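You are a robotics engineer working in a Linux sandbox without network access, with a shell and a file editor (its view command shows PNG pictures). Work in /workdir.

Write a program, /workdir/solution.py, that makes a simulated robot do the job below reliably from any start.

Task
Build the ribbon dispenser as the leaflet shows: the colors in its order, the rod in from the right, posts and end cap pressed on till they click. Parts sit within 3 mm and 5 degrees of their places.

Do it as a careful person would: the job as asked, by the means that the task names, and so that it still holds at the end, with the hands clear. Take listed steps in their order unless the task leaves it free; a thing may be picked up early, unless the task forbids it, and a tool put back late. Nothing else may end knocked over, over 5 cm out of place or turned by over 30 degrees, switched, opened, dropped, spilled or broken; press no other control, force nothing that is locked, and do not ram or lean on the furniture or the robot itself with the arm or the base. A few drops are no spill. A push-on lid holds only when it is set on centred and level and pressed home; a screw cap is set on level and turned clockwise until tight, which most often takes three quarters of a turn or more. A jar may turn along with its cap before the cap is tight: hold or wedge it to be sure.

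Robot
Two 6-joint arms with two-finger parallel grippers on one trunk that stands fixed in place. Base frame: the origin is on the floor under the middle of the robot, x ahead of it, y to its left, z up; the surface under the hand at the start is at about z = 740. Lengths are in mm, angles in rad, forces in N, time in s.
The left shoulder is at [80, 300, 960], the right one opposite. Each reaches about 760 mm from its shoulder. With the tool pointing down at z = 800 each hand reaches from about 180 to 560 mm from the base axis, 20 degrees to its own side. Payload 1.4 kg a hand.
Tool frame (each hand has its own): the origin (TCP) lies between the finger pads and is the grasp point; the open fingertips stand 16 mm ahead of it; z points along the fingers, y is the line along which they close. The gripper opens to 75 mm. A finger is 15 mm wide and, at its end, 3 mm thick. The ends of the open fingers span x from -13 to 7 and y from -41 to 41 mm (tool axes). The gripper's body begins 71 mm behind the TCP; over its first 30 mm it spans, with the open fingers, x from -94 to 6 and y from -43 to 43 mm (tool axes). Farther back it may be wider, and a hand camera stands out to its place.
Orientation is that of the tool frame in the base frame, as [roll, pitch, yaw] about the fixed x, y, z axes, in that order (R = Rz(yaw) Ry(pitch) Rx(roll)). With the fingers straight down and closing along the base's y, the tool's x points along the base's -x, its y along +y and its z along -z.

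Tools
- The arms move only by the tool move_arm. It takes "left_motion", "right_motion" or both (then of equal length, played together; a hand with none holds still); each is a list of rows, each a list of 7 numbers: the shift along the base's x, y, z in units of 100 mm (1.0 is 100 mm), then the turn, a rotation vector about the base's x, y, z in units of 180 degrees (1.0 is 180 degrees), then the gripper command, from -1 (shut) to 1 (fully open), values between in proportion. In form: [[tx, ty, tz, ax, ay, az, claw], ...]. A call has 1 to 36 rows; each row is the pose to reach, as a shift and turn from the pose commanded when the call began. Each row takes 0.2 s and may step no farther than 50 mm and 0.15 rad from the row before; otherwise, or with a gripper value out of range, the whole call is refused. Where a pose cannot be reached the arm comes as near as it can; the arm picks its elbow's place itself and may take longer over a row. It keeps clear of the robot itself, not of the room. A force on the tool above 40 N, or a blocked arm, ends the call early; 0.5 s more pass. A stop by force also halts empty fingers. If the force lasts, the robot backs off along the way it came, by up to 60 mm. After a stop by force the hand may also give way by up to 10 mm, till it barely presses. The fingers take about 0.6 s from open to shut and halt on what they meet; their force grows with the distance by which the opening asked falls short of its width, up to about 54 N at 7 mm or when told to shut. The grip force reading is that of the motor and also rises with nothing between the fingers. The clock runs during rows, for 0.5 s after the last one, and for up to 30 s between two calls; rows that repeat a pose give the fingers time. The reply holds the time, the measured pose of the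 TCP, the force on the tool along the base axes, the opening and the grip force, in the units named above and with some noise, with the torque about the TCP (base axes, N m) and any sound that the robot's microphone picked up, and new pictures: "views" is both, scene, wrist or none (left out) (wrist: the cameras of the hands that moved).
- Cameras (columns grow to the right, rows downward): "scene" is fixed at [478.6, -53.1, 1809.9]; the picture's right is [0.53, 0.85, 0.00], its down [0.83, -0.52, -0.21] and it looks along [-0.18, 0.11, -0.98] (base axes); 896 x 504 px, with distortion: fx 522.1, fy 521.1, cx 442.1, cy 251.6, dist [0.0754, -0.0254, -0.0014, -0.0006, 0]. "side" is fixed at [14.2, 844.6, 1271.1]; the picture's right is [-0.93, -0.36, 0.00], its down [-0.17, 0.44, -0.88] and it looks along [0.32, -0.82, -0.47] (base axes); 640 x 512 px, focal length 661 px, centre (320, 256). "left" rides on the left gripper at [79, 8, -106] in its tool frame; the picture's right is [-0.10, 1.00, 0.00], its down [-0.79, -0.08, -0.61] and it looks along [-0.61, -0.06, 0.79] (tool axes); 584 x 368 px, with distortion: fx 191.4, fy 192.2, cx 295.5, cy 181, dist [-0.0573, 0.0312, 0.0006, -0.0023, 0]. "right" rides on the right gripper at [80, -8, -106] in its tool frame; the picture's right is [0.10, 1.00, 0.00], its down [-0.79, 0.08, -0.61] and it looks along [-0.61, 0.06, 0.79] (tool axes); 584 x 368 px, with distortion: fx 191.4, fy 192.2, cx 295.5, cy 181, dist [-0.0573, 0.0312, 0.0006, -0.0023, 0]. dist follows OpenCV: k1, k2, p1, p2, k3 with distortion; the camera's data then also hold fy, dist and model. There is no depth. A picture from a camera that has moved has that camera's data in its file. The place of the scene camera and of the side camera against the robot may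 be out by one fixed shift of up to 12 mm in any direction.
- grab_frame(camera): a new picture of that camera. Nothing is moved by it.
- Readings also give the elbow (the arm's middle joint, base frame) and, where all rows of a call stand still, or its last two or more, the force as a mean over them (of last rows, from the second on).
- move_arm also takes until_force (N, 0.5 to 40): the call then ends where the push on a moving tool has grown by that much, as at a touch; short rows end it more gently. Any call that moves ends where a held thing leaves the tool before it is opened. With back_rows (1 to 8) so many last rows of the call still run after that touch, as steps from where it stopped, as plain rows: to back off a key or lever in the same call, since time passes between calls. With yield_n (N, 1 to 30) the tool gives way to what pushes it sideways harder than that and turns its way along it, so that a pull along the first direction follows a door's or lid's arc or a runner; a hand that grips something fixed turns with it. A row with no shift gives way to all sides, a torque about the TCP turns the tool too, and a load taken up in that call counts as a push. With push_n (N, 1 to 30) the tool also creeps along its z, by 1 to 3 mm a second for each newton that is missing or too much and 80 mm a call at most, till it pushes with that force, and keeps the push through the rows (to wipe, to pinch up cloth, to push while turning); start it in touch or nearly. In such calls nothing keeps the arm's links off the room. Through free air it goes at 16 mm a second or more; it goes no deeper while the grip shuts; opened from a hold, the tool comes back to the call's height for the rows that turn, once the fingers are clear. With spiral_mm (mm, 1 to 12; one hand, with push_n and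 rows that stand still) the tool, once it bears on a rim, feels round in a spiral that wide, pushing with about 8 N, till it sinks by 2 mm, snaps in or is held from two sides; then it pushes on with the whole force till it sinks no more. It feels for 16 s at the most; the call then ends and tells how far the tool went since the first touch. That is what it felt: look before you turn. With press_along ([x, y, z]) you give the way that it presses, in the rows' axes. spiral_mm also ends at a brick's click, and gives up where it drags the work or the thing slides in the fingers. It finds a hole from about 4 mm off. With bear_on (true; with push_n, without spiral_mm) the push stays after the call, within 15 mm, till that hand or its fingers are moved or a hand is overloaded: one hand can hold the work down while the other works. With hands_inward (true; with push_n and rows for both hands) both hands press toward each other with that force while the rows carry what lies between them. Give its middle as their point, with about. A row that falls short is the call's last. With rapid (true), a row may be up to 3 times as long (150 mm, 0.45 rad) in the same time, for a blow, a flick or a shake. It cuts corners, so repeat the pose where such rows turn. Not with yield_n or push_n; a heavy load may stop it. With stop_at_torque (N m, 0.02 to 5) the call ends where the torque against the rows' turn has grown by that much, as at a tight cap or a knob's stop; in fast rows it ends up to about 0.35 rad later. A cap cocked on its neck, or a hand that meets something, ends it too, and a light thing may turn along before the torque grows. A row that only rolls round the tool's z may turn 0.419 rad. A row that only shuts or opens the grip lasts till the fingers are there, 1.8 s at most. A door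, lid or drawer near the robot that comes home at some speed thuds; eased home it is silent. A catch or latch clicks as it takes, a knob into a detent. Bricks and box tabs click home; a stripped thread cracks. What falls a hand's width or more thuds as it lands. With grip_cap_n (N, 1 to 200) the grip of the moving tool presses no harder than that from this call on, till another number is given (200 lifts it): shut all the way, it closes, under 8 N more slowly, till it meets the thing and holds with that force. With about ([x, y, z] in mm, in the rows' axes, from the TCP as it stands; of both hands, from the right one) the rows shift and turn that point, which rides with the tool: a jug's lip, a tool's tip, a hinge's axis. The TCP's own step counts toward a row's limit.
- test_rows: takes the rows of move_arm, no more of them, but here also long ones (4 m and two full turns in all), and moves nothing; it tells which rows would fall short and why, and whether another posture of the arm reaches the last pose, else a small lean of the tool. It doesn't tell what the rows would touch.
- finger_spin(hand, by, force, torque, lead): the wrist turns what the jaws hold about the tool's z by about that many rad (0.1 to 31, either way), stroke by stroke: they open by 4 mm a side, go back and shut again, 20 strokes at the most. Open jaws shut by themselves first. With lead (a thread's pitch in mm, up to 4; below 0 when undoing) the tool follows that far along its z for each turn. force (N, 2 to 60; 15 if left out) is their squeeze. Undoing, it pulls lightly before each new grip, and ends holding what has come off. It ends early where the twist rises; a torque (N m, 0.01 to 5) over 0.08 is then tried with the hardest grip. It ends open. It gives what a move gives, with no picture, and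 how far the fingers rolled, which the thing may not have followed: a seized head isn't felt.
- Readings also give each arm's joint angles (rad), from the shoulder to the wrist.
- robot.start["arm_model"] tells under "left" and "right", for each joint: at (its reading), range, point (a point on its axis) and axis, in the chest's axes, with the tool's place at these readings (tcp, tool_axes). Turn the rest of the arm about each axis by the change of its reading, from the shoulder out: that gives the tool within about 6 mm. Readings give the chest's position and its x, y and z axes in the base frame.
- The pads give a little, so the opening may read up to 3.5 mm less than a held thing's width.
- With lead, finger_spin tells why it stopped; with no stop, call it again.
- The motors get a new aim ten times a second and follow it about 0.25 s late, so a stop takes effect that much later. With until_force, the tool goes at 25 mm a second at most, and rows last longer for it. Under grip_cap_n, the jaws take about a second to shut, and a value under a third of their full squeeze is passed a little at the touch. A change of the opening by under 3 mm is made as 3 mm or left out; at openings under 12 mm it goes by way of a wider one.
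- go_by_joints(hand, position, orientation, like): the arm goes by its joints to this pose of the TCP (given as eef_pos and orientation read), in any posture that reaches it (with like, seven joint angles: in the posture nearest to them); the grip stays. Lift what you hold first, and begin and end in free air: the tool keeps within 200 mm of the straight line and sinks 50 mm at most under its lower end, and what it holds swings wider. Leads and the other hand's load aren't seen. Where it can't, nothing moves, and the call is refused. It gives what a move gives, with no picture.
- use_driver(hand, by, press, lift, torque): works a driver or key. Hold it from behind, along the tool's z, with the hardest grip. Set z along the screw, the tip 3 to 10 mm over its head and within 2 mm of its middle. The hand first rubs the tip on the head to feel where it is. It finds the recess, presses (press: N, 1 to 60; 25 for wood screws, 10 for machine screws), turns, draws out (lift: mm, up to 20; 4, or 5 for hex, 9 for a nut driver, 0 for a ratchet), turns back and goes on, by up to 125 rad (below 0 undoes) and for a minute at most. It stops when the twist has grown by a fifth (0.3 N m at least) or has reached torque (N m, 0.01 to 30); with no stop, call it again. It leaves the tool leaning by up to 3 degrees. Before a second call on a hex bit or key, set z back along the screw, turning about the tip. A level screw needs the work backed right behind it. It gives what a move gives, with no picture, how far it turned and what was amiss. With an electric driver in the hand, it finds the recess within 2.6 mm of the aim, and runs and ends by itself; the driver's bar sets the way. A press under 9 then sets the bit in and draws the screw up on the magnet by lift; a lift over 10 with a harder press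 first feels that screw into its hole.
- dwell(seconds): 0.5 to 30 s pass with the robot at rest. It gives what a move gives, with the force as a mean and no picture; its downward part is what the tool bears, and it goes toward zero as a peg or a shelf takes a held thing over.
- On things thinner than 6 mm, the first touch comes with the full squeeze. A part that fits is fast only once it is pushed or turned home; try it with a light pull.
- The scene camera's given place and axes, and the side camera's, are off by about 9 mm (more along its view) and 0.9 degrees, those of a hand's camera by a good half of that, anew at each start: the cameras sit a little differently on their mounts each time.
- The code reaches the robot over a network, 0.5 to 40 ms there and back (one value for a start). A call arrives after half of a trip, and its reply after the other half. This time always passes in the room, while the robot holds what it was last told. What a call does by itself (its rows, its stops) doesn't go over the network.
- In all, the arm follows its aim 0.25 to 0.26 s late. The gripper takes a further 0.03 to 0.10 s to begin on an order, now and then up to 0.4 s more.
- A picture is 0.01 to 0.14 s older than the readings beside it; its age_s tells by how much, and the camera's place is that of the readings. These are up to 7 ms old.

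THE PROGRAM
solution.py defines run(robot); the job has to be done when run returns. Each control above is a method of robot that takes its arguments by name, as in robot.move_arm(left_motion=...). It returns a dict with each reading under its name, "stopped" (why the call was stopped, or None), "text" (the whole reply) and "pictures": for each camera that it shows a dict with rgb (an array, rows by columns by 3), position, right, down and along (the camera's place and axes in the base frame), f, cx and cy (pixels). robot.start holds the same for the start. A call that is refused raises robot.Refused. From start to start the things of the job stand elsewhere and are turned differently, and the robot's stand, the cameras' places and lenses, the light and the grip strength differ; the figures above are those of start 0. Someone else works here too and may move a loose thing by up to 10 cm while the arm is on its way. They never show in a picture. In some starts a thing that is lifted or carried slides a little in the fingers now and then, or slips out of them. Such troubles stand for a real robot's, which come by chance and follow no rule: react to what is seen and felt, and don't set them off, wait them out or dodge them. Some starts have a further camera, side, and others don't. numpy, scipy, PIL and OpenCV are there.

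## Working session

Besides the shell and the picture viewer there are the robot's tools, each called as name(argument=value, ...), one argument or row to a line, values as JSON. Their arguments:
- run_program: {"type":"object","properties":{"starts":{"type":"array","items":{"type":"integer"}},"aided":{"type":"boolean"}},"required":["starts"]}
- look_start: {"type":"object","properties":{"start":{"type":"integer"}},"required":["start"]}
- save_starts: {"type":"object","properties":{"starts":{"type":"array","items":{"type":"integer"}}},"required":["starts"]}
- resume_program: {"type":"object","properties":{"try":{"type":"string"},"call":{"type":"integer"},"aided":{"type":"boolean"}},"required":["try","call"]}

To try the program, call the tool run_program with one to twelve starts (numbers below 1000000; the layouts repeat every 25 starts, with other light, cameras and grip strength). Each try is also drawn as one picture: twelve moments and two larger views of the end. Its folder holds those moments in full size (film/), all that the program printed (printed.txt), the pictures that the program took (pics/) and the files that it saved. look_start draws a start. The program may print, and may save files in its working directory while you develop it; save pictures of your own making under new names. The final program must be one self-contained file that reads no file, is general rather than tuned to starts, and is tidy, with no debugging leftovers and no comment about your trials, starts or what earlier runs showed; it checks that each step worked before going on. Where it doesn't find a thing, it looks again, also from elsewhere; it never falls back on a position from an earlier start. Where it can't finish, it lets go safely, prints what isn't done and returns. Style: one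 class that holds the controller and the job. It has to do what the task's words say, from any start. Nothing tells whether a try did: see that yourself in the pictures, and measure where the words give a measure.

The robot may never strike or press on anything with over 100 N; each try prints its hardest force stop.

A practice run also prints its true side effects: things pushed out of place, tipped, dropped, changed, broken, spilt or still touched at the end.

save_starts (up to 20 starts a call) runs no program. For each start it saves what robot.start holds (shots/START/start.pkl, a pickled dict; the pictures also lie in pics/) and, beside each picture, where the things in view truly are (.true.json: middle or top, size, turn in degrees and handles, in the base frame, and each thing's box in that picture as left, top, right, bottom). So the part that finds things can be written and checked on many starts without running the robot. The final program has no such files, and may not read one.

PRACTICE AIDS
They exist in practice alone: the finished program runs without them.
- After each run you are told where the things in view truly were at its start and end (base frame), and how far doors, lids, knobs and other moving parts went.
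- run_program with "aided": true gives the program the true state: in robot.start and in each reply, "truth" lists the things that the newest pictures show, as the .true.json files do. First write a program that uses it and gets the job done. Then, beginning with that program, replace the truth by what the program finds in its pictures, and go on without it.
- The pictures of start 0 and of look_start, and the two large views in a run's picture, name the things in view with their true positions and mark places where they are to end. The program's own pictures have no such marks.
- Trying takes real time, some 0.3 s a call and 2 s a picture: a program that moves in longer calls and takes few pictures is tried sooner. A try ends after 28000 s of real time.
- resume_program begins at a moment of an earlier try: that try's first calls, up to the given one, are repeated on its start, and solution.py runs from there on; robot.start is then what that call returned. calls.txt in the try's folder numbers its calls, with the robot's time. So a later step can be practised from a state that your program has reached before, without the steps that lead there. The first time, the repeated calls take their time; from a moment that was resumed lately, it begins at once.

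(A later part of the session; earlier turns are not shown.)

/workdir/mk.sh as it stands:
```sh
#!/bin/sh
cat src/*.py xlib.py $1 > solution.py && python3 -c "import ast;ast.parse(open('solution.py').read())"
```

```bash
cd /workdir && cat src/d_belief.py src/d_ground.py
```

```text
# ---------------------------------------------------------------- where things are

FEW_EDGES = 5


class Arm(Body):
    """A hand. Its frame follows from the motors' readings and the arm's faults, which the pictures tell.

    The faults: six joint offsets, six joint sags per N m, the mount's shift and turn, and a rest in the tool's axes.
    """

    USUAL = np.r_[np.array([0, 5, -1, 8, 0, 0, 0, 0.7, 0.4, 8.7, 15, 0]) / 1000, 0, 0, 0, 0, -0.0142, 0, np.zeros(6)]
    REST = sigma(0.35, 0.08)
    SPREAD = np.r_[np.array([6, 9, 9, 48, 22, 28, 0.01, 0.5, 0.8, 3, 3, 0.01]) / 1000, sigma(1.3, (0.15, 0.25, 0.03)), REST]
    BACKLASH = np.array([2.1, 0.3, 0.1, 0.5, 0.5, 0.6]) / 1000

    def __init__(self, name, side):
        super().__init__(name, palm_shape())
        self.side, self.shoulder = side, frame((60.0, 300.0 * side, 960.0))
        self.fingers = [Body("finger", finger_shape(s), parent=self) for s in (-1, 1)]
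        self.camera = Body(name, parent=self)
        self.faults, self.slack = self.USUAL.copy(), np.zeros(6)
        self.q = joints(side, frame((430.0, 320.0 * side, 850.0), TOOL_DOWN))[0]
        self.faults[12:15] = chain(side, self.q)[0][:3, 3] - self.tool(self.q)[:3, 3]
        self.local = self.tool(self.q)
        self.width, self.opening, self.held, self.views = 75.0, 75.0, None, 0
        self.command, self.heading, self.astray = self.q, np.zeros(6), False
        self.droop, self.friction = np.zeros(6), np.array([3, 10, 5, 3, 4, 5]) / 1000

    def prior(self):
        """The faults' covariance: together they leave the TCP nearly right in the middle of the work space."""
        tie = np.eye(24)
        tie[12:15] -= (adjoint(frame(-self.place)) @ self.twists())[:3]
        tie[12:15, 12:15], tie[12:15, 18:] = np.eye(3), 0
        return tie @ np.diag(self.SPREAD ** 2) @ tie.T

    def bend(self, q):
        """By how much the joints truly differ from the readings q."""
        return self.faults[:6] + self.faults[6:12] * gravity_torques(self.side, q) - self.BACKLASH * self.slack

    def mount(self):
        return self.shoulder @ nudge(self.faults[12:18]) @ inv(self.shoulder)

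    def tool(self, q):
        return self.mount() @ chain(self.side, q + self.bend(q))[0] @ nudge(self.faults[18:])

    def readings_for(self, M):
        """The joint readings at which the tool truly is at M, or as near to it as the limits allow."""
        true, _ = joints(self.side, inv(self.mount()) @ M @ inv(nudge(self.faults[18:])))
        return np.clip(true - self.bend(true - self.faults[:6]), JOINT_LOW + (0, 0, 0.4, 0, 0, 0), JOINT_HIGH)

    def room(self, frames):
        """For an array of tool frames: the angle left to the nearest limit. Below 0 a frame is out of reach."""
        true, fold = joints(self.side, inv(self.mount()) @ frames)
        q = true - self.faults[:6]
        return np.minimum(np.minimum(q - JOINT_LOW, JOINT_HIGH - q).min(-1), (fold - 0.35) / 2)

    def twists(self):
        _, points, axes = chain(self.side, self.q + self.bend(self.q))
        turns = adjoint(self.mount()) @ np.vstack([np.cross(points, axes).T, axes.T])
        return np.hstack([turns, turns * gravity_torques(self.side, self.q), adjoint(self.shoulder), adjoint(self.local)])

    def correct(self, d):
        self.faults += d
        self.local = self.tool(self.q)

    def yielding(self, q, wrench):
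        """By how much the command has to lead the joints q for the TCP to give a force (N) and a torque (N m)."""
        M, points, axes = chain(self.side, q)
        torques = np.cross(axes, M[:3, 3] - points) @ wrench[:3] / 1000 + axes @ wrench[3:]
        return torques * (1 / JOINT_STIFFNESS + self.faults[6:12])

    def balls(self, q):
        """The arm at readings q as balls: rows of x, y, z and radius."""
        M, points, _ = chain(self.side, q)
        links = np.concatenate([np.linspace(a, b, 5) for a, b in zip(points[1:4], points[2:5])])
        return np.r_[np.c_[links, np.full(len(links), 48.0)], np.c_[apply(M, HAND_BALLS[:, :3]), HAND_BALLS[:, 3]]]

    def set_width(self, width):
        self.width = width
        for finger, s in zip(self.fingers, (-1, 1)):
            finger.local = frame((0, s * width / 2, 0))


class Belief:
    """An extended Kalman filter over the frames of bodies, fed by the edges that pictures show."""

    def __init__(self):
        self.cov, self.bodies = np.zeros((0, 0)), []
        self.random = np.random.default_rng(0)

    def add(self, body, cov):
        n = len(self.cov)
        body.state = slice(n, n + len(cov))
        self.cov = np.pad(self.cov, (0, len(cov)))
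        self.cov[n:, n:] = cov
        self.bodies.append(body)

    def put(self, body, pose, parent=None):
        """Forget where the body was: it is now just at `pose`, and rides on `parent`."""
        if body.state is None:
            self.add(body, np.zeros((6, 6)))
        body.parent, body.local = parent, pose if parent is None else inv(parent.pose) @ pose
        self.cov[body.state], self.cov[:, body.state] = 0, 0

    def loosen(self, body, spread):
        """Add to the doubt about a body's frame: six standard deviations, or a matrix whose columns are such motions."""
        spread = np.diag(spread) if spread.ndim == 1 else spread
        self.cov[body.state, body.state][-6:, -6:] += spread @ spread.T

    def copy(self):
        return self.cov.copy(), [(b, b.parent, b.local, b.faults.copy() if isinstance(b, Arm) else None) for b in self.bodies]

    def restore(self, copy):
        self.cov = copy[0].copy()
        for body, body.parent, body.local, faults in copy[1]:
            if faults is not None:
                body.faults = faults.copy()

    def moved(self, arm, q):
        """An arm has new readings; the part of its error that no fault explains is partly a new one."""
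        keep = np.exp(-np.abs(q - arm.q).sum() / 0.6)
        rest = slice(arm.state.stop - 6, arm.state.stop)
        self.cov[rest] *= keep
        self.cov[:, rest] *= keep
        self.loosen(arm, arm.REST * np.sqrt(1 - keep ** 2))
        arm.faults[18:] *= keep
        arm.slack = np.clip(arm.slack + (q - arm.q) / 0.003, -1, 1)
        arm.q = q
        arm.local = arm.tool(q)

    def motion(self, body, against):
        """How the unknowns move a body against another, in the body's axes."""
        T = np.zeros((6, len(self.cov)))
        for sign, end in ((1, body), (-1, against)):
            for link in end.line():
                if link.state is not None:
                    T[:, link.state] += sign * link.twists()
        return adjoint(inv(body.pose)) @ T

    def doubt(self, body, against):
        H = self.motion(body, against)
        return np.sqrt(np.diag(H @ self.cov @ H.T))

    def see(self, picture, camera, bodies, scene, least=0.5, limit=30.0):
        """Fit bodies to a picture, within `limit` pixels. Gives the share of their edges that was found, and how many show.

        A fit with a share below `least` is taken back.
        """
        before, total = None, np.zeros(len(self.cov))
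        for _ in range(5):
            edges = Edges(picture, camera.pose, bodies, scene)
            weight = edges.trust * np.minimum(edges.contrast / 4, 1)
            if weight.sum() < FEW_EDGES:
                share = 0.0
                break
            before = before or self.copy()
            J, H, noise = self.linearise(edges, camera, bodies)
            S, mean = H @ self.cov @ H.T + noise, -H @ total
            reach = min(2 + 2.5 * np.sqrt(np.percentile(np.sum(J @ S * J, 1), 80)), limit)
            edges.search(reach)
            z, info, pull, share = self.best_fit(edges, J, weight, S, mean, reach)
            gain = self.cov @ H.T @ np.linalg.inv(np.eye(len(S)) + info @ S)
            step = gain @ (pull - info @ mean) - total
            total += step
            for body in self.bodies:
                body.correct(step[body.state])
            shift = np.sqrt(np.mean((J @ z) ** 2))
            if shift < 0.7 and reach < 8:
                break
            limit = min(3 + shift / 3, 7.0, limit)
        if share >= least:
            self.cov -= gain @ info @ (H @ self.cov)
            self.cov = (self.cov + self.cov.T) / 2
        elif before:
            self.restore(before)
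        return share, weight.sum()

    def confirm(self, picture, camera, part, scene, slack):
        """As `see`, for a part that may have shifted by `slack` since it was last seen."""
        before = self.copy()
        near = self.see(picture, camera, [part], scene)
        if near[0] > 0.8 or near[1] < FEW_EDGES:
            return near
        after = self.copy()
        self.restore(before)
        self.loosen(part, slack)
        far = self.see(picture, camera, [part], scene)
        if far[0] > max(near[0] + 0.12, 0.5):
            return far
        self.restore(after)
        return near

    def find(self, picture, camera, part, scene):
        """Search a picture for a part, with all that rides on it. Gives whether it was found."""
        group = [part] + [body for body in scene if body.parent is part]
        others = [body for body in scene if body not in group]
        firm = len(part.stances) == 1 and part.axis is None
        before, fits = self.copy(), [(0.0, None)]
        for M in guesses(picture, camera.pose, part, others)[:40]:
            self.put(part, M)
            self.loosen(part, part.play((6, 6, 0.1), (0.03, 0.03, 4)) if firm else part.play((4, 4, 1.5), (3, 3, 12)))
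            share, count = self.see(picture, camera, group, others + group, limit=8.0 if firm else 4.5)
            fits.append((max(share - 0.5, 0) * np.sqrt(count), inv(camera.pose) @ part.pose))
            self.restore(before)
        merit, seen = max(fits, key=lambda fit: fit[0])
        if merit > 0:
            M = camera.pose @ seen
            self.put(part, flat((*M[:2, 3], TABLE), yaw_of(M)) if firm else M)
            self.loosen(part, part.play((40, 40, 0.1), (0.03, 0.03, 5)) if firm else part.play((25, 25, 3), (4, 4, 12)))
            if self.see(picture, camera, group, others + group, limit=5.0)[0] >= 0.5:
                return True
            self.restore(before)
        return False

    def linearise(self, edges, camera, bodies):
        """Per body seven numbers: its motion against the camera, and how much fatter than its shape it looks.

        J takes them to the edge points' moves, H takes the unknowns to them, and `noise` is what this view adds.
        """
        J, H, noise = np.zeros((len(edges.point), 7 * len(bodies))), [], []
        for k, body in enumerate(bodies):
            own, M = edges.body == k, inv(camera.pose) @ body.pose
            point, normal = edges.point[own], edges.normal[own]
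            seen = apply(M, point)
            slope = np.stack([np.sum((edges.picture.pixels(seen + 0.01 * M[:3, i]) - edges.pixel[own]) * normal, 1) / 0.01
                              for i in range(3)], 1)
            J[own, 7 * k:7 * k + 7] = np.c_[slope, np.cross(point, slope), edges.outward[own]]
            H += [self.motion(body, camera), np.zeros((1, len(self.cov)))]
            blur = 0.08 + 0.15 * np.linalg.norm(M[:3, 3]) / edges.picture.focal[0]
            noise += [blur] * 3 + [blur / max(s.radius for s in body.solids)] * 3 + [0.25]
        return J, np.vstack(H), np.diag(noise) ** 2

    def best_fit(self, edges, J, weight, S, mean, reach):
        """The likeliest motion z of the bodies, with the information that the edges give and the share of them found."""
        firm = np.linalg.inv(S)
        begins, first = [np.zeros(len(S))], reach / 2
        if reach > 7:
            first = max(reach / 5, 1.5)
            draws = self.random.standard_normal((400, len(S))) @ np.linalg.cholesky(S).T
            few = self.random.permutation(len(J))[:120]
            miss = (edges.offset[few] - (draws @ J[few].T)[..., None]) / first
            merit = (edges.worth[few] * np.exp(-0.5 * miss ** 2)).max(2) @ weight[few]
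            begins += list(draws[np.argsort(-merit)[:8]])
        fits = []
        for z in begins:
            for width in np.geomspace(first, 0.8, 7):
                offset, suit = edges.match(J @ z, width)
                firmness = weight * suit / (0.75 * width) ** 2
                info, pull = J.T @ (J * firmness[:, None]), J.T @ (firmness * offset)
                z = np.linalg.solve(info + firm, pull + firm @ mean)
            found = edges.match(J @ z, 1.0)[1] @ weight
            fits.append((found - 0.25 * (z - mean) @ firm @ (z - mean), z, info, pull, found / weight.sum()))
        return max(fits, key=lambda fit: fit[0])[1:]


# ---------------------------------------------------------------- room for the hands

TIGHT, FAIR, WIDE = 0, 1, 2


@functools.cache
def hand_points(width, opening):
    """Points on all that a hand sweeps as it closes from `opening` to `width`, and which of them are fingertip."""
    profile, points = np.array(FINGER[::-1]), []
    for z in (15.5, 12, 8, 4, 0, -5, -11, -18, -25, -32, -39, -45, -56, -70):
        x0, x1, inner, outer = (np.interp(z, profile[:, 0], column) for column in profile.T[1:])
        pitch = 5 if z > -12 else 12
        points += [grid(spaced(x0, x1, pitch), side * spaced(width / 2 + inner, opening / 2 + outer, pitch + 2), [z]) for side in (-1, 1)]
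    points += [grid(spaced(-94, 6, 14), spaced(-48, 48, 14), [-62]), grid((-94, 6), spaced(-48, 48, 14), (-80, -100)),
               grid((-76, -44, -12), (-32, 0, 32), (-130, -160, -190)), grid((77, 97), (-18, 0, 18), (-127, -107)),
               grid(spaced(0, 70, 12), (-8, 8), [-112])]
    points = np.concatenate(points)
    return points, points[:, 2] > -12


class Ground:
    """The height of everything as seen from above, on a grid of 1 mm, widened by several margins."""

    CORNER, SIZE, WIDENED = np.array([-100, -850]), (1150, 1700), (0, 2, 6, 14)
    # Per kind of margin, for the rest of a hand and for its fingertips: the map to use and the height to keep above it.
    MAP = np.array([(2, 1), (3, 2), (3, 3)])
    ABOVE = np.array([(4.0, 0.8), (10.0, 2.0), (16.0, 16.0)])

    def __init__(self, bodies):
        height = np.full(self.SIZE, TABLE, np.float32)
        for P in sorted((apply(body.pose, solid.points) for body in bodies for solid in body.solids), key=lambda P: P[:, 2].max()):
            hull = cv2.convexHull(np.round(8 * (P[:, :2] - self.CORNER)[:, ::-1]).astype(np.int32))
            cv2.fillConvexPoly(height, hull, float(P[:, 2].max()), shift=3)
        self.maps = np.stack([cv2.dilate(height, np.ones((2 * r + 1,) * 2)) for r in self.WIDENED])

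    def under(self, frames, points, maps):
        """For points that ride on each of some frames: their heights, and the ground's."""
        P = frames[:, :3, :3] @ points.T + frames[:, :3, 3:]
        i, j = (np.clip(P[:, k] - self.CORNER[k] + 0.5, 0, self.SIZE[k] - 1).astype(np.int32) for k in (0, 1))
        return P[:, 2], self.maps[maps, i, j]

    def clearance(self, frames, points, tips, margin):
        """How far each frame could sink with that margin kept."""
        own, ground = self.under(frames, points, self.MAP[margin, tips.astype(int)])
        return (own - ground - self.ABOVE[margin, tips.astype(int)]).min(1)

    def costs(self, arm, frames, width, opening, steep=1.5):
        """How awkward it is to come down to each of the tool frames; infinite where it cannot be done."""
        cost = np.full(len(frames), np.inf)
        which = np.flatnonzero((frames[:, 2, 2] < -0.45) & (np.abs(frames[:, 2, 1]) < 0.55))
        room = np.minimum(arm.room(frames[which]), arm.room(shifted(frames[which], 45 * EZ)) + 0.03)
        which, room = which[room > 0.05], room[room > 0.05]
        if len(which):
            M, hand = frames[which], hand_points(width, opening)
            lean = np.arccos(np.minimum(-M[:, 2, 2], 1)) / (45 * DEG)
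            squeeze = np.clip(-self.clearance(M, *hand, FAIR) / 4, 0, 1)
            cost[which] = np.where(self.clearance(M, *hand, TIGHT) > 0, 0.12 / room + steep * lean ** 2 + 5 * M[:, 2, 1] ** 2 + squeeze, np.inf)
        return cost

    def holds(self, arm, part, poses, spare, steep=1.5):
        """Per grip: the least cost of holding a part at all of the poses with `spare` mm of opening, and the turn that gives it."""
        cost = np.zeros((len(part.turns), len(part.grips)))
        for width in np.unique(part.widths):
            group = part.widths == width
            tools = (part.turns[:, None] @ part.grips[group]).reshape(-1, 4, 4)
            for pose in poses:
                cost[:, group] += self.costs(arm, pose @ tools, width, min(width + spare, 75), steep).reshape(len(part.turns), -1) / len(poses)
        return cost.min(0), cost.argmin(0)

    def rests(self, part, spots):
        """The frames in which a part can be left at the spots, on level ground and clear of other things."""
        frames = np.array([flat((x, y, 0), yaw) @ stance for x, y in spots for stance in part.stances for yaw in part.bearings(stance)])
        low, high = (self.under(frames, part.points, k)[1] for k in (0, 3))
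        level = (high.max(1) - low.min(1) < 1) & (low.min(1) < TABLE + BASE_TOP + 2)
        return shifted(frames[level], low[level].max(1)[:, None] * EZ)

    def space(self, spots):
        """How far the spots are from anything that stands on the table."""
        distance = cv2.distanceTransform((self.maps[0] < TABLE + 2).astype(np.uint8), cv2.DIST_L2, 5)
        return distance[tuple((spots - self.CORNER).astype(int).T)]
```

```bash
cd /workdir && cat src/e_control.py
```

```text
# ---------------------------------------------------------------- the controller and the job

class Halt(Exception):
    """Something did not go as planned."""


class Builder:
    """Moves the arms, keeps track of the parts and builds the dispenser."""

    PICK_SPARE, FREE_SPARE = 16, 9

    def __init__(self, robot):
        self.robot, self.belief, self.random = robot, Belief(), np.random.default_rng(0)
        self.left, self.right = self.arms = Arm("left", 1), Arm("right", -1)
        for arm in self.arms:
            self.belief.add(arm, arm.prior())
        self.read(robot.start)
        self.cameras = {name: Body(name) for name in ("scene", "side") if name in robot.start["pictures"]}
        for name, camera in self.cameras.items():
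            self.belief.put(camera, Picture(robot.start["pictures"][name]).pose)
            self.belief.loosen(camera, sigma((9, 9, 13), 0.7))
        for arm in self.arms:
            mount = inv(chain(arm.side, arm.q)[0]) @ Picture(robot.start["pictures"][arm.name]).pose
            self.belief.put(arm.camera, arm.pose @ mount, arm)
            self.belief.loosen(arm.camera, sigma((4.5, 4.5, 8), 0.4))
        self.trunk, self.leaflet = Body("trunk", trunk_shape()), Body("leaflet", leaflet_shape())
        self.leaflet.lost, self.order, self.edge = True, None, None
        self.base = base()
        self.spool_board, self.rod_board = Part("spool board", spool_board_shape()), Part("rod board", rod_board_shape())
        self.dividers, self.spools = [divider() for _ in RACK_X], {colour: spool(colour) for colour in RIBBONS}
        self.rod, self.cap, self.bar, self.posts = rod(), cap(), bar(), [post(), post()]
        self.parts = [self.base, self.spool_board, self.rod_board, self.bar, self.rod, *self.dividers, *self.spools.values(),
                      self.cap, *self.posts]
        for part in self.parts:
            self.belief.put(part, flat((400, 0, TABLE), 0))
        self.seats = []

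    # ------------------------------------------------------------ moving

    def other(self, arm):
        return self.left if arm is self.right else self.right

    def read(self, reply):
        self.reply = reply
        for arm in self.arms:
            turn = Rotation.from_euler("xyz", reply[arm.name + "_orientation"]).as_matrix()
            self.belief.moved(arm, joints(arm.side, frame(reply[arm.name + "_eef_pos"], turn))[0])
            arm.set_width(reply[arm.name + "_grip_width"])

    def play(self, aims, **options):
        """Command lists of joint angles, one list for each moving arm."""
        paths = {arm: [arm.command] + list(path) for arm, path in aims.items()}
        rows = {arm: [] for arm in aims}
        for k in range(len(next(iter(aims.values())))):
            moves = [gap(chain(arm.side, path[k])[0], chain(arm.side, path[k + 1])[0]) for arm, path in paths.items()]
            cuts = int(max(1, *(np.ceil(max(np.linalg.norm(d[:3]) / 42, np.linalg.norm(d[3:]) / 0.13)) for d in moves)))
            for arm, path in paths.items():
                rows[arm] += list(np.linspace(path[k], path[k + 1], cuts + 1)[1:])
        for first in range(0, len(rows[arm]), 36):
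            motions = {}
            for arm in aims:
                begin, motion = chain(arm.side, arm.command)[0], []
                for arm.command in rows[arm][first:first + 36]:
                    M = chain(arm.side, arm.command)[0]
                    turn = rotvec(M[:3, :3] @ begin[:3, :3].T)
                    motion.append(np.r_[(M - begin)[:3, 3] / 100, turn / np.pi, arm.opening / 37.5 - 1].tolist())
                motions[arm.name + "_motion"] = motion
            self.read(self.robot.move_arm(views="none", **motions, **options))
            if self.reply["stopped"] or "out of reach" in self.reply["text"]:
                for arm in aims:
                    arm.command, arm.astray = arm.q, True
                raise Halt(self.reply["stopped"] or "a pose was out of reach")

    def lead(self, arm, path, wrench=None):
        """Commands that take the readings along a path of joint angles, against the joints' friction and a load."""
        last, aims = arm.q, []
        for q in path:
            arm.heading = np.clip(arm.heading + (q - last) / 0.002, -1, 1)
            aims.append(q + arm.droop + arm.friction * arm.heading + (0 if wrench is None else arm.yielding(q, wrench)))
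            last = q
        return aims

    def follow(self, arm, path, free=True):
        """Go along a path of joint angles. In free air, learn from how far each joint rests behind its aim."""
        self.play({arm: self.lead(arm, path + path[-1:])})
        if free:
            behind = np.clip(path[-1] - arm.q, -0.015, 0.015)
            arm.droop += 0.25 * behind
            arm.friction = np.clip(arm.friction + 0.1 * behind * arm.heading, 0.001, 0.02)

    def line(self, arm, M, pace, begin=None):
        """The joint angles along the tool's straight way to frame M, `pace` mm apart."""
        begin = arm.pose if begin is None else begin
        shift, turn = M[:3, 3] - begin[:3, 3], rotvec(M[:3, :3] @ begin[:3, :3].T)
        count = int(max(1, np.ceil(np.linalg.norm(shift) / pace), np.ceil(np.linalg.norm(turn) / 0.1)))
        return [arm.readings_for(frame(begin[:3, 3] + t * shift, rot(t * turn) @ begin[:3, :3])) for t in np.arange(1, count + 1) / count]

    def glide(self, arm, M, pace=12.0, free=True):
        self.follow(arm, self.line(arm, M, pace), free)

    def relax(self, *arms):
        """Stop pressing on whatever the hands touch."""
        for arm in arms:
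            arm.heading = np.zeros(6)
        self.play({arm: np.linspace(arm.command, arm.q + arm.droop, 4)[1:] for arm in arms})

    def jump(self, arm, q):
        """Go to joint angles by the robot's own way, after which the command is known exactly."""
        M = chain(arm.side, q)[0]
        turn = Rotation.from_matrix(M[:3, :3]).as_euler("xyz")
        self.read(self.robot.go_by_joints(hand=arm.name, position=M[:3, 3].tolist(), orientation=turn.tolist()))
        arm.command, arm.astray = q, False

    def grip(self, arm, opening):
        arm.opening = float(np.clip(opening, 0, 75))
        self.play({arm: [arm.command] * 2})

    def ground(self, *without):
        return Ground([body for body in self.things() if body not in without and body.parent not in self.arms])

    def headroom(self, arm, frames, ground):
        """How far the hand and what it holds are above a safe height, at each of some tool frames."""
        points = hand_points(round(min(arm.width, arm.opening)), round(max(arm.width, arm.opening)))[0]
        if arm.held:
            points = np.r_[points, apply(arm.held.local, arm.held.points)]
        return ground.clearance(np.array(frames), points, np.zeros(len(points), bool), WIDE)

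    def above(self, arm, M, ground):
        return shifted(M, EZ * max(0, -self.headroom(arm, [M], ground)[0]))

    def distance(self, arm, path, others=None):
        """The least distance between an arm along a path and the other arm, as it stands or along `others`."""
        other = self.other(arm)
        own = np.concatenate([arm.balls(q) for q in path])
        rest = np.concatenate([other.balls(q) for q in others or [other.q]])
        return np.min(np.linalg.norm(own[:, None, :3] - rest[:, :3], axis=2) - own[:, 3:] - rest[:, 3])

    def travel(self, arm, M, opening=None):
        """Go up, across and down to a safe height over frame M. The other arm makes way if it has to."""
        ground = self.ground()
        ends = [self.above(arm, arm.pose, ground)]
        arm.opening = arm.opening if opening is None else float(min(opening, 75))
        hover = self.above(arm, M, ground)
        ends.append(hover)
        for _ in range(12):
            a, b = (arm.readings_for(end) for end in ends)
            across = list(np.linspace(a, b, 2 + int(np.abs(b - a).max() / 0.06)))
            lack = -self.headroom(arm, [arm.tool(q) for q in across], ground).min()
            if lack < 3:
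                break
            level = min(end[2, 3] for end in ends) + lack
            ends = [shifted(end, EZ * max(0, level - end[2, 3])) for end in ends]
        up, down = self.line(arm, ends[0], 25), self.line(arm, hover, 20, ends[1])
        if self.distance(arm, across + down) < 15 and not self.other(arm).held:
            self.park(self.other(arm))
        steps = int(np.ceil(max(np.abs(b - a).max() / 0.12, np.abs(b - a)[:3].max() / 0.075)))
        self.follow(arm, up + list(np.linspace(a, b, steps + 1)) + down)

    def parking(self, arm):
        swing = arm.side * 55 * DEG
        return frame((60 + 250 * np.cos(swing), 300 * arm.side + 250 * np.sin(swing), 960), hand_axes(swing))

    def park(self, arm):
        M = self.parking(arm)
        if np.linalg.norm(arm.place - M[:3, 3]) > 30:
            ground = self.ground()
            back = shifted(self.above(arm, arm.pose, ground), (0, 30 * arm.side, 40))
            path = self.line(arm, self.above(arm, arm.pose, ground), 25) + [arm.readings_for(back)]
            self.follow(arm, path + list(np.linspace(path[-1], arm.readings_for(M), 8)[1:]))

    # ------------------------------------------------------------ looking

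    def things(self):
        return [body for body in [self.trunk, self.leaflet] + self.parts if not any(link.lost for link in body.line())]

    def scene(self, *also):
        """All that is known to be in the room; `also` counts as known, with what rides on it."""
        things = self.things()
        things += [part for part in self.parts if part not in things and (part in also or part.parent in also and not part.lost)]
        return things + [body for arm in self.arms for body in [arm] + arm.fingers]

    def shoot(self, camera):
        picture = Picture(self.robot.grab_frame(camera=camera.name)["pictures"][camera.name])
        arm = camera.parent
        if arm and arm.views < 6 and not arm.held:
            arm.views += 1
            self.belief.see(picture, camera, arm.fingers, self.scene())
        return picture

    def find(self, picture, camera, part):
        if self.belief.find(picture, camera, part, self.scene(part)):
            part.lost = False
            part.sure = camera.parent is not None and np.linalg.norm(part.place - camera.place) < 330
            return True
        return False

    def study(self, picture, camera, focus=()):
        """Fit everything to a picture. A part in `focus` that is not where it should be is searched, and else marked lost."""
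        for part in self.parts:
            if part not in self.things():
                continue
            if part not in focus:
                if part.sure or len(part.stances) == 1:
                    self.belief.see(picture, camera, [part], self.scene())
                continue
            if not part.sure and len(part.stances) > 1 and self.find(picture, camera, part):
                continue
            held = part.parent in self.arms
            slack = part.play((4, 0.3, 4), (0.5, 8, 0.5), part.parent.pose) if held else self.slack(part)
            share, count = self.belief.confirm(picture, camera, part, self.scene(), slack)
            if share >= 0.5:
                part.sure |= camera.parent is not None
            elif count > 3 * FEW_EDGES and not held and not self.find(picture, camera, part):
                part.lost = True

    def slack(self, part):
        return part.play((7, 7, 0.05), (0.01, 0.01, 3)) if part in self.parts[:3] else part.play((5, 5, 2), (4, 4, 8))

    def look(self, arm, *focus):
        self.study(self.shoot(arm.camera), arm.camera, focus)
        for part in focus:
            if part.lost:
                raise Halt(f"the {part.name} is not where it was")

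    def vantage(self, arm, points, far=(170, 210, 260), partner=None):
        """The best frame from which a hand's camera sees the points, and its cost.

        With `partner`, a path of the other arm, the hand keeps clear of that arm and looks from another side than it does.
        """
        target, frames, merit = np.mean(points, 0), [], []
        for yaw, lean, distance, slant in grid(range(-180, 180, 15), (0, 15, 30, 42), far, (22, 36)):
            R, sight = hand_axes(yaw * DEG, lean * DEG), rot(-EY * slant * DEG) @ EZ
            frames.append(frame(target - R @ (arm.camera.local[:3, 3] + distance * sight), R))
            merit.append(distance / 120)
            if partner:
                other = self.other(arm)
                merit[-1] += 3 * (R @ sight @ unit(target - (other.tool(partner[0]) @ other.camera.local)[:3, 3])) ** 2
        frames, ground = np.array(frames), self.ground()
        cost = ground.costs(arm, frames, 75, 75, 0.2) + merit + np.abs(joints(arm.side, frames)[0] - arm.q).max(1) / 2
        cost[ground.clearance(frames, *hand_points(75, 75), WIDE) < 0] = np.inf
        best, here = (np.inf, None), (arm.local, arm.width)
        arm.set_width(75)
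        for k in np.argsort(cost)[:80]:
            if cost[k] >= best[0]:
                break
            if not partner or self.distance(arm, [arm.readings_for(frames[k])], partner) > 25:
                arm.local = frames[k]
                best = min(best, (cost[k] + 5 * self.hidden(arm.camera, points), frames[k]), key=lambda option: option[0])
        arm.local = here[0]
        arm.set_width(here[1])
        return best

    def hidden(self, camera, points, within=14):
        """The share of the points that something hides from a camera."""
        sight = points - camera.place
        return np.mean(cast(self.scene(), camera.place, unit(sight))[0] < np.linalg.norm(sight, axis=1) - within)

    def view(self, point, arms=None, far=(170, 210, 260)):
        """Take the camera of a free hand to where it sees a point. Gives that hand, or None."""
        options = [(*self.vantage(arm, point + grid((-8, 8), (-8, 8), [6]), far), arm) for arm in arms or self.arms if not arm.held]
        _, M, arm = min(options, key=lambda option: option[0], default=(0, None, None))
        if M is not None:
            self.travel(arm, M, 75)
            return arm

    def pictures(self, near=None):
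        """Pictures with their cameras, from one place after another, for as long as something is being searched."""
        spots = [None] + [np.array([x, y, TABLE]) for x in (400, 580) for y in (0, 300, -300)] + [None]
        for spot in spots if near is None else [near] + spots:
            if spot is None:
                for arm in self.arms:
                    self.park(arm)
                for camera in self.cameras.values():
                    yield self.shoot(camera), camera
            elif arm := self.view(spot, far=(300, 350)):
                picture = self.shoot(arm.camera)
                self.study(picture, arm.camera)
                yield picture, arm.camera

    def locate(self, part):
        """Make sure of where a part is, searching for it if it is lost."""
        if part.lost:
            for picture, camera in self.pictures(np.r_[part.place[:2], TABLE + 10]):
                if self.find(picture, camera, part):
                    break
            else:
                raise Halt(f"the {part.name} is nowhere to be seen")
        if not part.sure and (arm := self.view(part.place)):
            self.look(arm, part)

    def stock(self, board, parts, places):
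        """Expect parts at their places on a board."""
        for part, place in zip(parts, places):
            self.belief.put(part, board.pose @ frame(place), board)
            self.belief.loosen(part, part.play(0.5, 0.4))
            part.lost, part.sure = False, True

    def survey(self):
        """Find the boards, the base and the leaflet, read the colours, and let each hand's camera see the base."""
        self.stock(self.spool_board, self.dividers, [(x, RACK_Y, BOARD_TOP + DIVIDER_HALF[2]) for x in RACK_X])
        self.stock(self.rod_board, (self.rod, self.bar, self.cap), (ROD_REST, BAR_REST, CAP_REST))
        drawn = np.array([[on_sheet(u + du, v + dv) for u, v in bay for du, dv in grid((-3, 0, 3), (-5, 0, 5))] for bay in SHEET_SPOOLS])
        nested = np.array([grid((x - 6, x, x + 6), (NEST_Y - 8, NEST_Y, NEST_Y + 8), [NEST_Z + 20]) for x in NEST_X])
        nests = None
        for picture, camera in self.pictures():
            if not self.order:
                M, match = find_leaflet(picture, camera.pose)
                if match > 0.55:
                    self.belief.put(self.leaflet, M, None if camera.parent else camera)
                    self.leaflet.lost = False
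                    self.order = ribbon_order(picture, camera.pose, self.scene(), apply(M, drawn))
            for part in self.parts[2::-1]:
                if part.lost:
                    self.find(picture, camera, part)
            if not self.spool_board.lost and not nests:
                nests = ribbon_order(picture, camera.pose, self.scene(), apply(self.spool_board.pose, nested))
                self.stock(self.spool_board, [self.spools[colour] for colour in nests or ()], [(x, NEST_Y, NEST_Z) for x in NEST_X])
            if self.order and not any(part.lost for part in self.parts[:3]):
                break
        else:
            raise Halt("the leaflet, the base and the two boards were not all found")
        for part in self.parts:
            if part.lost:
                self.find(picture, camera, part)
        for arm, part in ((self.right, self.rod_board), (self.right, self.base), (self.left, self.spool_board), (self.left, self.base)):
            if self.view(part.place + 20 * EZ, [arm], (260, 300)):
                self.study(self.shoot(arm.camera), arm.camera, [part])
        self.edge = min(apply(board.pose, board.points)[:, 0].min() for board in self.parts[1:3])

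    # ------------------------------------------------------------ handling

    def take(self, arm, part, hold, width, spare=PICK_SPARE):
        """Close a hand on a part; `hold` is the tool's frame in the part's."""
        planned = part.pose
        self.travel(arm, planned @ hold, width + spare)
        for _ in range(3):
            expected = inv(arm.pose) @ part.pose
            self.look(arm, part)
            moved = gap(planned, part.nearest(part.pose, planned))
            if np.linalg.norm(moved[:3]) > 15 or np.linalg.norm(moved[3:]) > 0.2:
                raise Halt(f"the {part.name} lies otherwise than was thought")
            M = part.nearest(part.pose, planned) @ hold
            hover = shifted(M, EZ * (arm.place[2] - M[2, 3]))
            if np.linalg.norm(gap(expected, inv(arm.pose) @ part.pose)[:3]) < 5:
                break
            self.glide(arm, hover)
        for _ in range(3):
            near = shifted(M, 8 * EZ)
            self.follow(arm, self.line(arm, hover, 12) + self.line(arm, near, 12, hover) + self.line(arm, M, 4, near), False)
            miss = arm.place - M[:3, 3]
            if np.hypot(*miss[:2]) < 3 and abs(miss[2]) < 2:
                break
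            hover = shifted(M, 14 * EZ)
        self.grip(arm, 0)
        if not width - 4.5 < arm.width < width + 2.5:
            self.let_go(arm, width + spare)
            part.sure = False
            raise Halt(f"the fingers did not close on the {part.name}")
        off = gap(arm.pose, M) * (1, 0, 1, 0, 1, 0)
        self.belief.put(part, arm.pose @ nudge(off) @ inv(hold), arm)
        self.belief.loosen(part, part.play((1, 0.3, 1), (0.5, 1.5, 0.5), arm.pose))
        arm.held = part

    def let_go(self, arm, opening, pose=None, on=None):
        """Open the fingers and rise from the part, which is left at about `pose`."""
        part, arm.held = arm.held, None
        if part:
            self.belief.put(part, part.pose if pose is None else pose, on)
            self.belief.loosen(part, part.play((3, 3, 0.05), (0.01, 0.01, 2)) if part is self.base else part.play(1.5, 2))
        self.grip(arm, opening)
        self.glide(arm, self.above(arm, arm.pose, self.ground()), 9)

    def carry(self, arm, planned, goal):
        """The tool's frame that puts the held part at `goal`, as near to the frame `planned` as the part's symmetry allows."""
        part = arm.held
        return part.nearest(goal, planned @ part.local) @ inv(part.local)

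    def lift(self, arm):
        self.glide(arm, self.above(arm, arm.pose, self.ground()), 9, False)

    def set_down(self, arm, M, rest):
        """Leave the held part in the frame `rest`, with the tool at about M."""
        part, opening = arm.held, arm.width + self.PICK_SPARE
        self.travel(arm, M)
        self.look(arm, part)
        floor = apply(rest, part.points)[:, 2].min()
        M = shifted(M, EZ * (floor - apply(M @ part.local, part.points)[:, 2].min()))
        near = shifted(M, 4 * EZ)
        self.follow(arm, self.line(arm, near, 10) + self.line(arm, shifted(M, -1.5 * EZ), 2, near), False)
        self.let_go(arm, opening, frame(np.r_[part.place[:2], rest[2, 3]], rest[:3, :3]))
        part.sure = False
        self.look(arm, part)

    def spots(self):
        """Places on the table that both the boards' ends and the leaflet enclose."""
        x, y = self.random.uniform(0, 55, 2)
        span = sorted(board.place[1] for board in self.parts[1:3])
        return grid(np.arange(self.edge + 25 + x, max(self.edge + 200, 520), 55), np.arange(span[0] - 80 + y, span[1], 55))

    def course(self, seat):
        """The frames that a part passes with the hand on it, from before its first gate to where it is let go."""
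        home, way = self.base.pose @ seat.local, self.base.pose[:3, :3] @ seat.way
        return [shifted(home, -way * d) for d in ([seat.drop] if seat.way[2] else np.linspace(seat.gates[0] + 25, 0, 3))]

    def plan(self, part, seat):
        """The next move that brings a part to its seat, by as few and as easy regrips as can be.

        Gives the hand, its frame in the part's, the width held, the tool's frame at the end, and where the part rests then, if it does.
        """
        ground, course = self.ground(part), self.course(seat)

        def table(poses, spare, **options):
            return (np.array(column) for column in zip(*(ground.holds(arm, part, poses, spare, **options) for arm in self.arms)))

        take, take_turn = table([part.pose], self.PICK_SPARE)
        take += part.demerits + self.random.uniform(0, 0.1, take.shape)
        fit, fit_turn = table(course, self.FREE_SPARE, steep=4.0 if seat.clicks and seat.way[2] else 1.0)
        fit[[arm.name not in seat.arms for arm in self.arms]] = np.inf
        a, j = np.unravel_index(np.argmin(take + fit), take.shape)
        best, end, rest = (take + fit)[a, j], course[-1] @ part.turns[fit_turn[a, j]] @ part.grips[j], None
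        rests = ground.rests(part, self.spots()) if best > 6.5 else ()
        if len(rests):
            cost, turn = (np.array(column) for column in zip(*(table([pose], self.PICK_SPARE) for pose in rests)))
            askew = cost[:, :, None] + part.askew
            leave, again = askew.min(3) + 3, cost + part.demerits
            onward = (again + fit).min((1, 2))
            hops = np.array([(row + leave).min((1, 2)) for row in again])
            for _ in range(2):
                onward = np.minimum(onward, (hops + onward).min(1))
            total = take + leave + onward[:, None, None]
            if total.min() < best:
                k, a, j = np.unravel_index(total.argmin(), total.shape)
                i = askew[k, a, j].argmin()
                best, end, rest = total.min(), rests[k] @ part.turns[turn[k, a, i]] @ part.grips[i], rests[k]
        if np.isinf(best):
            raise Halt(f"no hand can bring the {part.name} to its place")
        return self.arms[a], part.turns[take_turn[a, j]] @ part.grips[j], part.widths[j], end, rest

    def fetch(self, part, seat):
        """Get a part into a hand in a grip that suits its seat. Gives the hand, the tool's frame at the seat and the width held."""
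        for _ in range(5):
            self.locate(part)
            arm, hold, width, end, rest = self.plan(part, seat)
            self.take(arm, part, hold, width)
            self.lift(arm)
            if rest is None:
                return arm, end, width
            self.set_down(arm, end, rest)
        raise Halt(f"the {part.name} would not lie as it was put down")

    def watch(self, arm, seat, path):
        """Post the other hand where its camera sees the mouth of a seat while `arm` goes along a path. Gives that hand, or None."""
        other, part = self.other(arm), arm.held
        if other.held:
            return None
        entry = self.base.pose @ shifted(seat.local, -seat.way * (seat.gates[0] + 4))
        points = apply(entry, part.points[part.points @ seat.way > np.max(part.points @ seat.way) - 12])
        points = points[np.argsort(np.linalg.norm(points - other.shoulder[:3, 3], axis=1))[:len(points) // 2 + 1]]
        here, arm.local = arm.local, arm.tool(path[0])
        stay = np.linalg.norm(other.camera.place - points.mean(0)) < 330 and self.distance(other, [other.q], path) > 20
        stay = stay and self.hidden(other.camera, points) < 0.25 and unit(apply(inv(other.camera.pose), points.mean(0)))[2] > 0.85
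        M = None if stay else self.vantage(other, points, (190, 230, 270), path)[1]
        arm.local = here
        if M is not None:
            self.travel(other, M, 75)
        return other if stay or M is not None else None

    def offset(self, arm, seat):
        """How far the held part's leading end is from home along the seat's way, and how far off that line (base axes)."""
        part, home = arm.held, self.base.pose @ seat.local
        tip = seat.way * np.max(part.points @ seat.way)
        off = apply(inv(home), apply(part.pose @ inv(part.nearest(home, part.pose)) @ home, tip)) - tip
        return -off @ seat.way, off - seat.way * (off @ seat.way)

    def insert(self, arm, seat, planned, eyes):
        """Lead the held part through the gates of its seat, trying again a little to the side wherever it bears on a rim."""
        part, across = arm.held, np.roll(seat.way, 1)

        def aim(left, aside=0):
            return self.carry(arm, planned, self.base.pose @ shifted(seat.local, aside - seat.way * left))

        def look():
            self.belief.loosen(self.base, self.base.play((0.5, 0.5, 0), (0, 0, 0.2)))
            self.belief.loosen(part, part.play((1, 0.1, 1), (0.1, 1, 0.1), arm.pose))
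            for eye in eyes:
                self.look(eye, self.base, part)

        for gate in seat.gates:
            past = max(gate - 7, seat.drop)
            for attempt in range(16):
                aside = rot(seat.way * attempt * 2.4) @ across * 0.6 * np.sqrt(max(attempt - 2, 0))
                if attempt or gate == seat.gates[0]:
                    self.glide(arm, aim(gate + 4, aside), 5, not attempt)
                    if attempt % 4 == 0:
                        look()
                    for _ in range(2):
                        if np.linalg.norm(self.offset(arm, seat)[1] - aside) > 1.2:
                            self.glide(arm, aim(gate + 3, aside), 4, gate == seat.gates[0])
                before = aim(gate + 2, aside)
                self.follow(arm, self.line(arm, before, 8) + self.line(arm, aim(past, aside), 2.5, before), False)
                if self.offset(arm, seat)[0] < gate - 3.5:
                    break
            else:
                raise Halt(f"the {part.name} does not find its way in")
        if not seat.clicks:
            self.glide(arm, aim(seat.drop or -2.5), 5, False)
        return aim(0)
```

```bash
cd /workdir && cat src/f_job.py xlib.py
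```

```text
    def press(self, seat, aims):
        """Press the held part home with growing force until it clicks. The other hand of `aims`, if any, holds against it."""
        way = self.base.pose[:3, :3] @ seat.way
        for force in range(6, 35, 4):
            self.play({arm: self.lead(arm, [arm.readings_for(M)] * 3, np.r_[way * force * sign, 0, 0, 0])
                       for sign, (arm, M) in zip((1, -1), aims.items())})
            if "click" in self.reply["text"]:
                break
        clicked = "click" in self.reply["text"]
        self.play({arm: np.linspace(arm.command, self.lead(arm, [arm.readings_for(M)])[0], 5)[1:] for arm, M in aims.items()})
        return clicked

    # ------------------------------------------------------------ the job

    def site(self):
        """Where the base is to stand: facing the robot, near both arms, with room to be turned."""
        spots = grid(np.arange(self.edge + 65, 620, 4), np.arange(-160, 240, 4))
        cramp = np.maximum(np.hypot(*BASE_HALF) + 14 - self.ground(self.base).space(spots), 0)
        return flat((*spots[np.argmin(np.linalg.norm(spots - (390, 10), axis=1) + 12 * cramp)], TABLE), -np.pi / 2)

    def place_base(self):
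        """Slide the base to its site, then turn it there, with new grips as the arms' reach asks for them."""
        for _ in range(6):
            self.locate(self.base)
            site, now = self.site(), self.base.pose
            shift, turn = site[:3, 3] - now[:3, 3], wrap(yaw_of(site) - yaw_of(now))
            if np.linalg.norm(shift) < 25 and abs(turn) < 7 * DEG:
                return
            slide = [shifted(now, t * shift) for t in spaced(0, 1, 20 / np.linalg.norm(shift))[1:]] if np.linalg.norm(shift) > 10 else []
            swing = [(slide or [now])[-1] @ turned(EZ, angle) for angle in spaced(0, turn / DEG, 12)[1:]]
            ground, options = self.ground(self.base), []
            for arm in self.arms:
                costs = np.array([ground.costs(arm, pose @ self.base.grips, 35, 39) for pose in [now] + slide + swing])
                for hold, cost in zip(self.base.grips, costs.T):
                    steps = int(np.cumprod(np.isfinite(cost)).sum())
                    if steps > 1:
                        options.append((cost[:steps].mean() + cost[0] - steps, steps - 1, arm, hold))
            if not options:
                raise Halt("no hand can move the base")
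            _, steps, arm, hold = min(options, key=lambda option: option[0])
            self.take(arm, self.base, hold, 35, 4)
            for poses in (slide[:steps], swing[:max(steps - len(slide), 0)]):
                self.drag(arm, [pose @ hold for pose in poses])
            self.let_go(arm, 39, flat((*self.base.place[:2], TABLE), yaw_of(self.base.pose)))
            self.look(arm, self.base)
        raise Halt("the base could not be brought to face the robot")

    def drag(self, arm, frames):
        """Move a hand that holds the base through the frames, with the pull that the base's friction is felt to take."""
        pull, last = np.zeros(6), arm.pose
        for M in frames + frames[-1:]:
            self.play({arm: self.lead(arm, self.line(arm, M, 10, last), pull)})
            pull = -np.r_[self.reply[arm.name + "_contact_force"], self.reply[arm.name + "_torque"]] * (1, 1, 0, 0, 0, 1)
            last = M
            if np.linalg.norm(pull[:3]) > 22:
                raise Halt("the base sticks")
        if frames:
            self.relax(arm)

    def lay_out(self):
        """The seats of the parts, in the leaflet's order."""
        top = BASE_TOP + 2 * POST_HALF
        self.seats = (
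            [Seat("divider", self.dividers, (x, SLOT_Y, SLOT_FLOOR + DIVIDER_HALF[2]), -EZ, [BASE_TOP - SLOT_FLOOR]) for x in SLOT_X]
            + [Seat(colour + " spool", [self.spools[colour]], (x, SLOT_Y, AXLE_Z), -EZ, [46], 8) for colour, x in zip(self.order, BAY_X)]
            + [Seat("rod", [self.rod], (-2, SLOT_Y, AXLE_Z), -EX, list(SLOT_X[::-1] + ROD_HALF + 2), arms=["right"]),
               Seat("end cap", [self.cap], (-99, SLOT_Y, AXLE_Z), EX, [17], clicks=True, arms=["left"])]
            + [Seat("post", self.posts, (x, PEG_Y, BASE_TOP + POST_HALF), -EZ, [PEG_TOP - BASE_TOP], clicks=True) for x in PEG_X]
            + [Seat("bar", [self.bar], (0, PEG_Y, BASE_TOP + POST_HALF + POST_SHOULDER + BAR_HALF[2]), -EZ, [POST_HALF - POST_SHOULDER - 1])])

    def misfit(self, seat, part):
        """How far a part is from a seat, in mm and degrees."""
        off = gap(part.nearest(self.base.pose @ seat.local, part.pose), part.pose)
        return np.linalg.norm(off[:3]), np.linalg.norm(off[3:]) / DEG

    def fit(self, seat):
        """Bring a part to its seat, put it in, and see that it sits."""
        self.locate(self.base)
        spare = [part for part in seat.parts if all(part is not other.part for other in self.seats)]
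        part = min(spare, key=lambda part: (part.lost, np.linalg.norm(part.place - self.base.place)))
        arm, planned, width = self.fetch(part, seat)
        planned_on = inv(self.base.pose) @ planned
        way = self.base.pose[:3, :3] @ seat.way
        entry = shifted(planned, -way * (seat.gates[0] + (4 if seat.way[2] else 25) - seat.drop))
        other = self.other(arm)
        eye = self.watch(arm, seat, [arm.readings_for(M) for M in (entry, planned, self.above(arm, entry, self.ground()))])
        self.travel(arm, entry)
        self.look(arm, self.base, part)
        if np.linalg.norm((self.base.pose @ planned_on - planned)[:3, 3]) > 20:
            raise Halt("the base has been moved")
        if not seat.way[2]:
            self.glide(arm, self.carry(arm, planned, self.course(seat)[0]), 10)
        if part is self.cap:
            if eye:
                self.look(eye, self.base, part)
            cost, turn = self.ground(self.rod).holds(other, self.rod, [self.rod.pose], self.FREE_SPARE)
            j = np.argmin(cost + 9 * self.rod.demerits)
            self.take(other, self.rod, self.rod.turns[turn[j]] @ self.rod.grips[j], 22, self.FREE_SPARE)
            eye = None
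        home = self.insert(arm, seat, planned, [arm] + ([eye] if eye else []))
        if seat.clicks:
            clicked = self.press(seat, {arm: home, other: other.pose} if other.held else {arm: home})
        else:
            clicked = True
        self.relax(arm)
        self.let_go(arm, width + self.FREE_SPARE, part.nearest(self.base.pose @ seat.local, part.pose), self.base)
        if other.held:
            self.let_go(other, 22 + self.FREE_SPARE, None, self.base)
        for hand in [arm] + ([eye] if eye else []):
            self.look(hand, self.base, part)
        shift, turn = self.misfit(seat, part)
        if shift > 2.8 or turn > 4.7 or not clicked:
            raise Halt(f"the {part.name} does not sit right")
        seat.part = part

    def recover(self):
        """After a mishap: find out what the hands still hold, put it down, and get them into free air."""
        for arm in self.arms:
            part = arm.held
            if part and arm.width < 1.5:
                arm.held, part.lost = None, True
                self.belief.put(part, part.pose)
            if arm.astray:
                self.glide(arm, shifted(self.above(arm, arm.pose, self.ground()), 15 * EZ), 10, False)
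                self.jump(arm, arm.q)
            if arm.held:
                self.lift(arm)
                ground = self.ground()
                rests = ground.rests(part, self.spots())
                tools = (rests[:, None] @ part.turns @ inv(part.local)).reshape(-1, 4, 4)
                k = np.argmin(ground.costs(arm, tools, round(arm.width), round(arm.width) + self.PICK_SPARE))
                self.set_down(arm, tools[k], rests[k // len(part.turns)])

    def attempt(self, step, *arguments):
        """Do a step, trying again after each mishap."""
        for _ in range(6):
            try:
                self.recover()
                return step(*arguments)
            except Halt as mishap:
                trouble = mishap
        raise trouble

    def build(self):
        for arm in self.arms:
            self.jump(arm, arm.readings_for(self.parking(arm)))
        self.survey()
        self.lay_out()
        self.attempt(self.place_base)
        for seat in self.seats:
            self.attempt(self.fit, seat)
        for arm in self.arms:
            self.park(arm)


import pickle,time,traceback,os,glob,sys,builtins
np.set_printoptions(precision=1,suppress=True,linewidth=170)
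LOG=open('log.txt','w')
def say(*a): print(*a,file=LOG,flush=True)
def d6(d): return np.r_[d[:3],d[3:]/DEG]
def overlay(pic,E,k=2):
    im=cv2.resize(pic.rgb[...,::-1].astype(np.uint8),None,fx=k,fy=k,interpolation=cv2.INTER_CUBIC)
    o,s=E.match(np.zeros(len(E.pixel)),1.0)
    for p,ss in zip(E.pixel,s):
        q=(p+.5)*k-.5
        cv2.circle(im,tuple(np.round(q*16).astype(int)),14,(0,255,0) if ss>.5 else (0,200,255) if ss>.15 else (0,0,255),-1,cv2.LINE_AA,4)
    return im
class Spy:
    def __init__(s,r): s.r=r;s.start=r.start;s.n=0;s.truth=r.start.get('truth');s.Refused=r.Refused
    def __getattr__(s,name):
        def call(**k):
            r=getattr(s.r,name)(**k);s.n+=1
            if r.get('truth'): s.truth=r['truth']
            odd=[l for l in r['text'].split('\n') if name!='grab_frame' and not l.startswith(('left_','right_','time_s','chest','left joints','right joints','truth')) and l.strip()]
            if odd: say('   !',s.n,' | '.join(odd)[:300])
            return r
        return call
def nm(o):
    if isinstance(o,(Body,Seat)): return o.name
    if isinstance(o,np.ndarray) and o.shape==(4,4):
        return '<%d %d %d|yaw %d lean %d side %d>'%(*o[:3,3],np.arctan2(-o[0,1],o[1,1])/DEG,np.arctan2(-o[2,0],-o[2,2])/DEG,np.arcsin(np.clip(o[2,1],-1,1))/DEG)
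    if isinstance(o,(float,np.floating)): return '%.1f'%o
    if isinstance(o,(tuple,list)): return '('+' '.join(map(nm,o[:6]))+')'
    if isinstance(o,np.ndarray) and o.size>6 or isinstance(o,(Picture,dict)): return '.'
    return str(o)
SC=[]
def spy_see(f):
    def g(self,picture,camera,bodies,scene,*a,**k):
        r=f(self,picture,camera,bodies,scene,*a,**k)
        if r[1]>=FEW_EDGES and 'limit' not in k: SC.append(f'{bodies[0].name[:4]}{r[0]*10:.0f}')
        return r
    return g
Belief.see=spy_see(Belief.see)
class X(Builder):
    shots=0
    def shoot(s,camera):
        s.shots+=1;s.pic=(super().shoot(camera),camera);return s.pic[0]
    def dump(s,picture,camera):
        sc=s.scene();E=Edges(picture,camera.pose,[b for b in sc if b.state is not None and b not in s.arms and b is not s.leaflet]+list(s.left.fingers),sc);E.search(3)
        cv2.imwrite(f'v{s.shots:03d}.jpg',overlay(picture,E))
    def study(s,picture,camera,focus=()):
        SC.clear();super().study(picture,camera,focus);s.dump(picture,camera)
        say(f'    v{s.shots} {camera.name[0]} [{",".join(p.name[:4] for p in focus)}]',' '.join(SC))
    def find(s,picture,camera,part):
        t=time.process_time();r=super().find(picture,camera,part);s.dump(picture,camera)
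        say(f'    v{s.shots} find',part.name,r,part.place,'z',part.pose[:3,2].round(2).tolist(),'x',part.pose[:3,0].round(2).tolist(),'%.1fs'%(time.process_time()-t));return r
    def offset(s,arm,seat):
        r=super().offset(arm,seat);say('      off %.1f'%r[0],r[1],'F',np.array(s.reply[arm.name+'_contact_force']));return r
    def grip(s,arm,o):
        super().grip(arm,o)
        if o==0: say('    shut',arm.width,s.reply[arm.name+'_grip_force'])
    def play(s,aims,**k):
        super().play(aims,**k)
        if sys._getframe(1).f_code.co_name in('press','drag'): say('      ',[(a.name[0],a.place.round(1).tolist(),s.reply[a.name+'_contact_force'],s.reply[a.name+'_torque']) for a in aims])
    def attempt(s,step,*a):
        r=s.robot;s.robot=None;pic=s.__dict__.pop('pic',None)
        pickle.dump((s.__dict__|{'reply':None},r.start.get('time_s')),open(f'state{r.n:04d}.pkl','wb'));s.robot=r
        return super().attempt(step,*a)
def traced(name):
    f=getattr(X,name)
    def g(s,*a,**k):
        t=time.process_time()
        if name not in('plan','misfit','site','vantage'): say(f'{s.robot.n} {s.reply["time_s"]:.0f}s {name}',*map(nm,a))
        try: r=f(s,*a,**k)
        except Halt as e:
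            if name in('fit','place_base','recover'): say('HALT',e)
            raise
        if name in('plan','misfit','site','vantage'): say(f'  {name} ->',nm(r),'%.1fs'%(time.process_time()-t))
        return r
    setattr(X,name,g)
for n in 'fit place_base take set_down insert press park plan misfit site vantage'.split(): traced(n)
def run(robot):
    x=X(Spy(robot))
    try: x.build()
    except Exception: say(traceback.format_exc());print(traceback.format_exc()[-300:]);say(x.reply['text'][:1500])
    say('END',[(s.name,s.part and x.misfit(s,s.part)) for s in x.seats],x.shots,'pictures, cpu',time.process_time())
```

```bash
cd /workdir && ./mk.sh && echo ok
```

```text
ok
```

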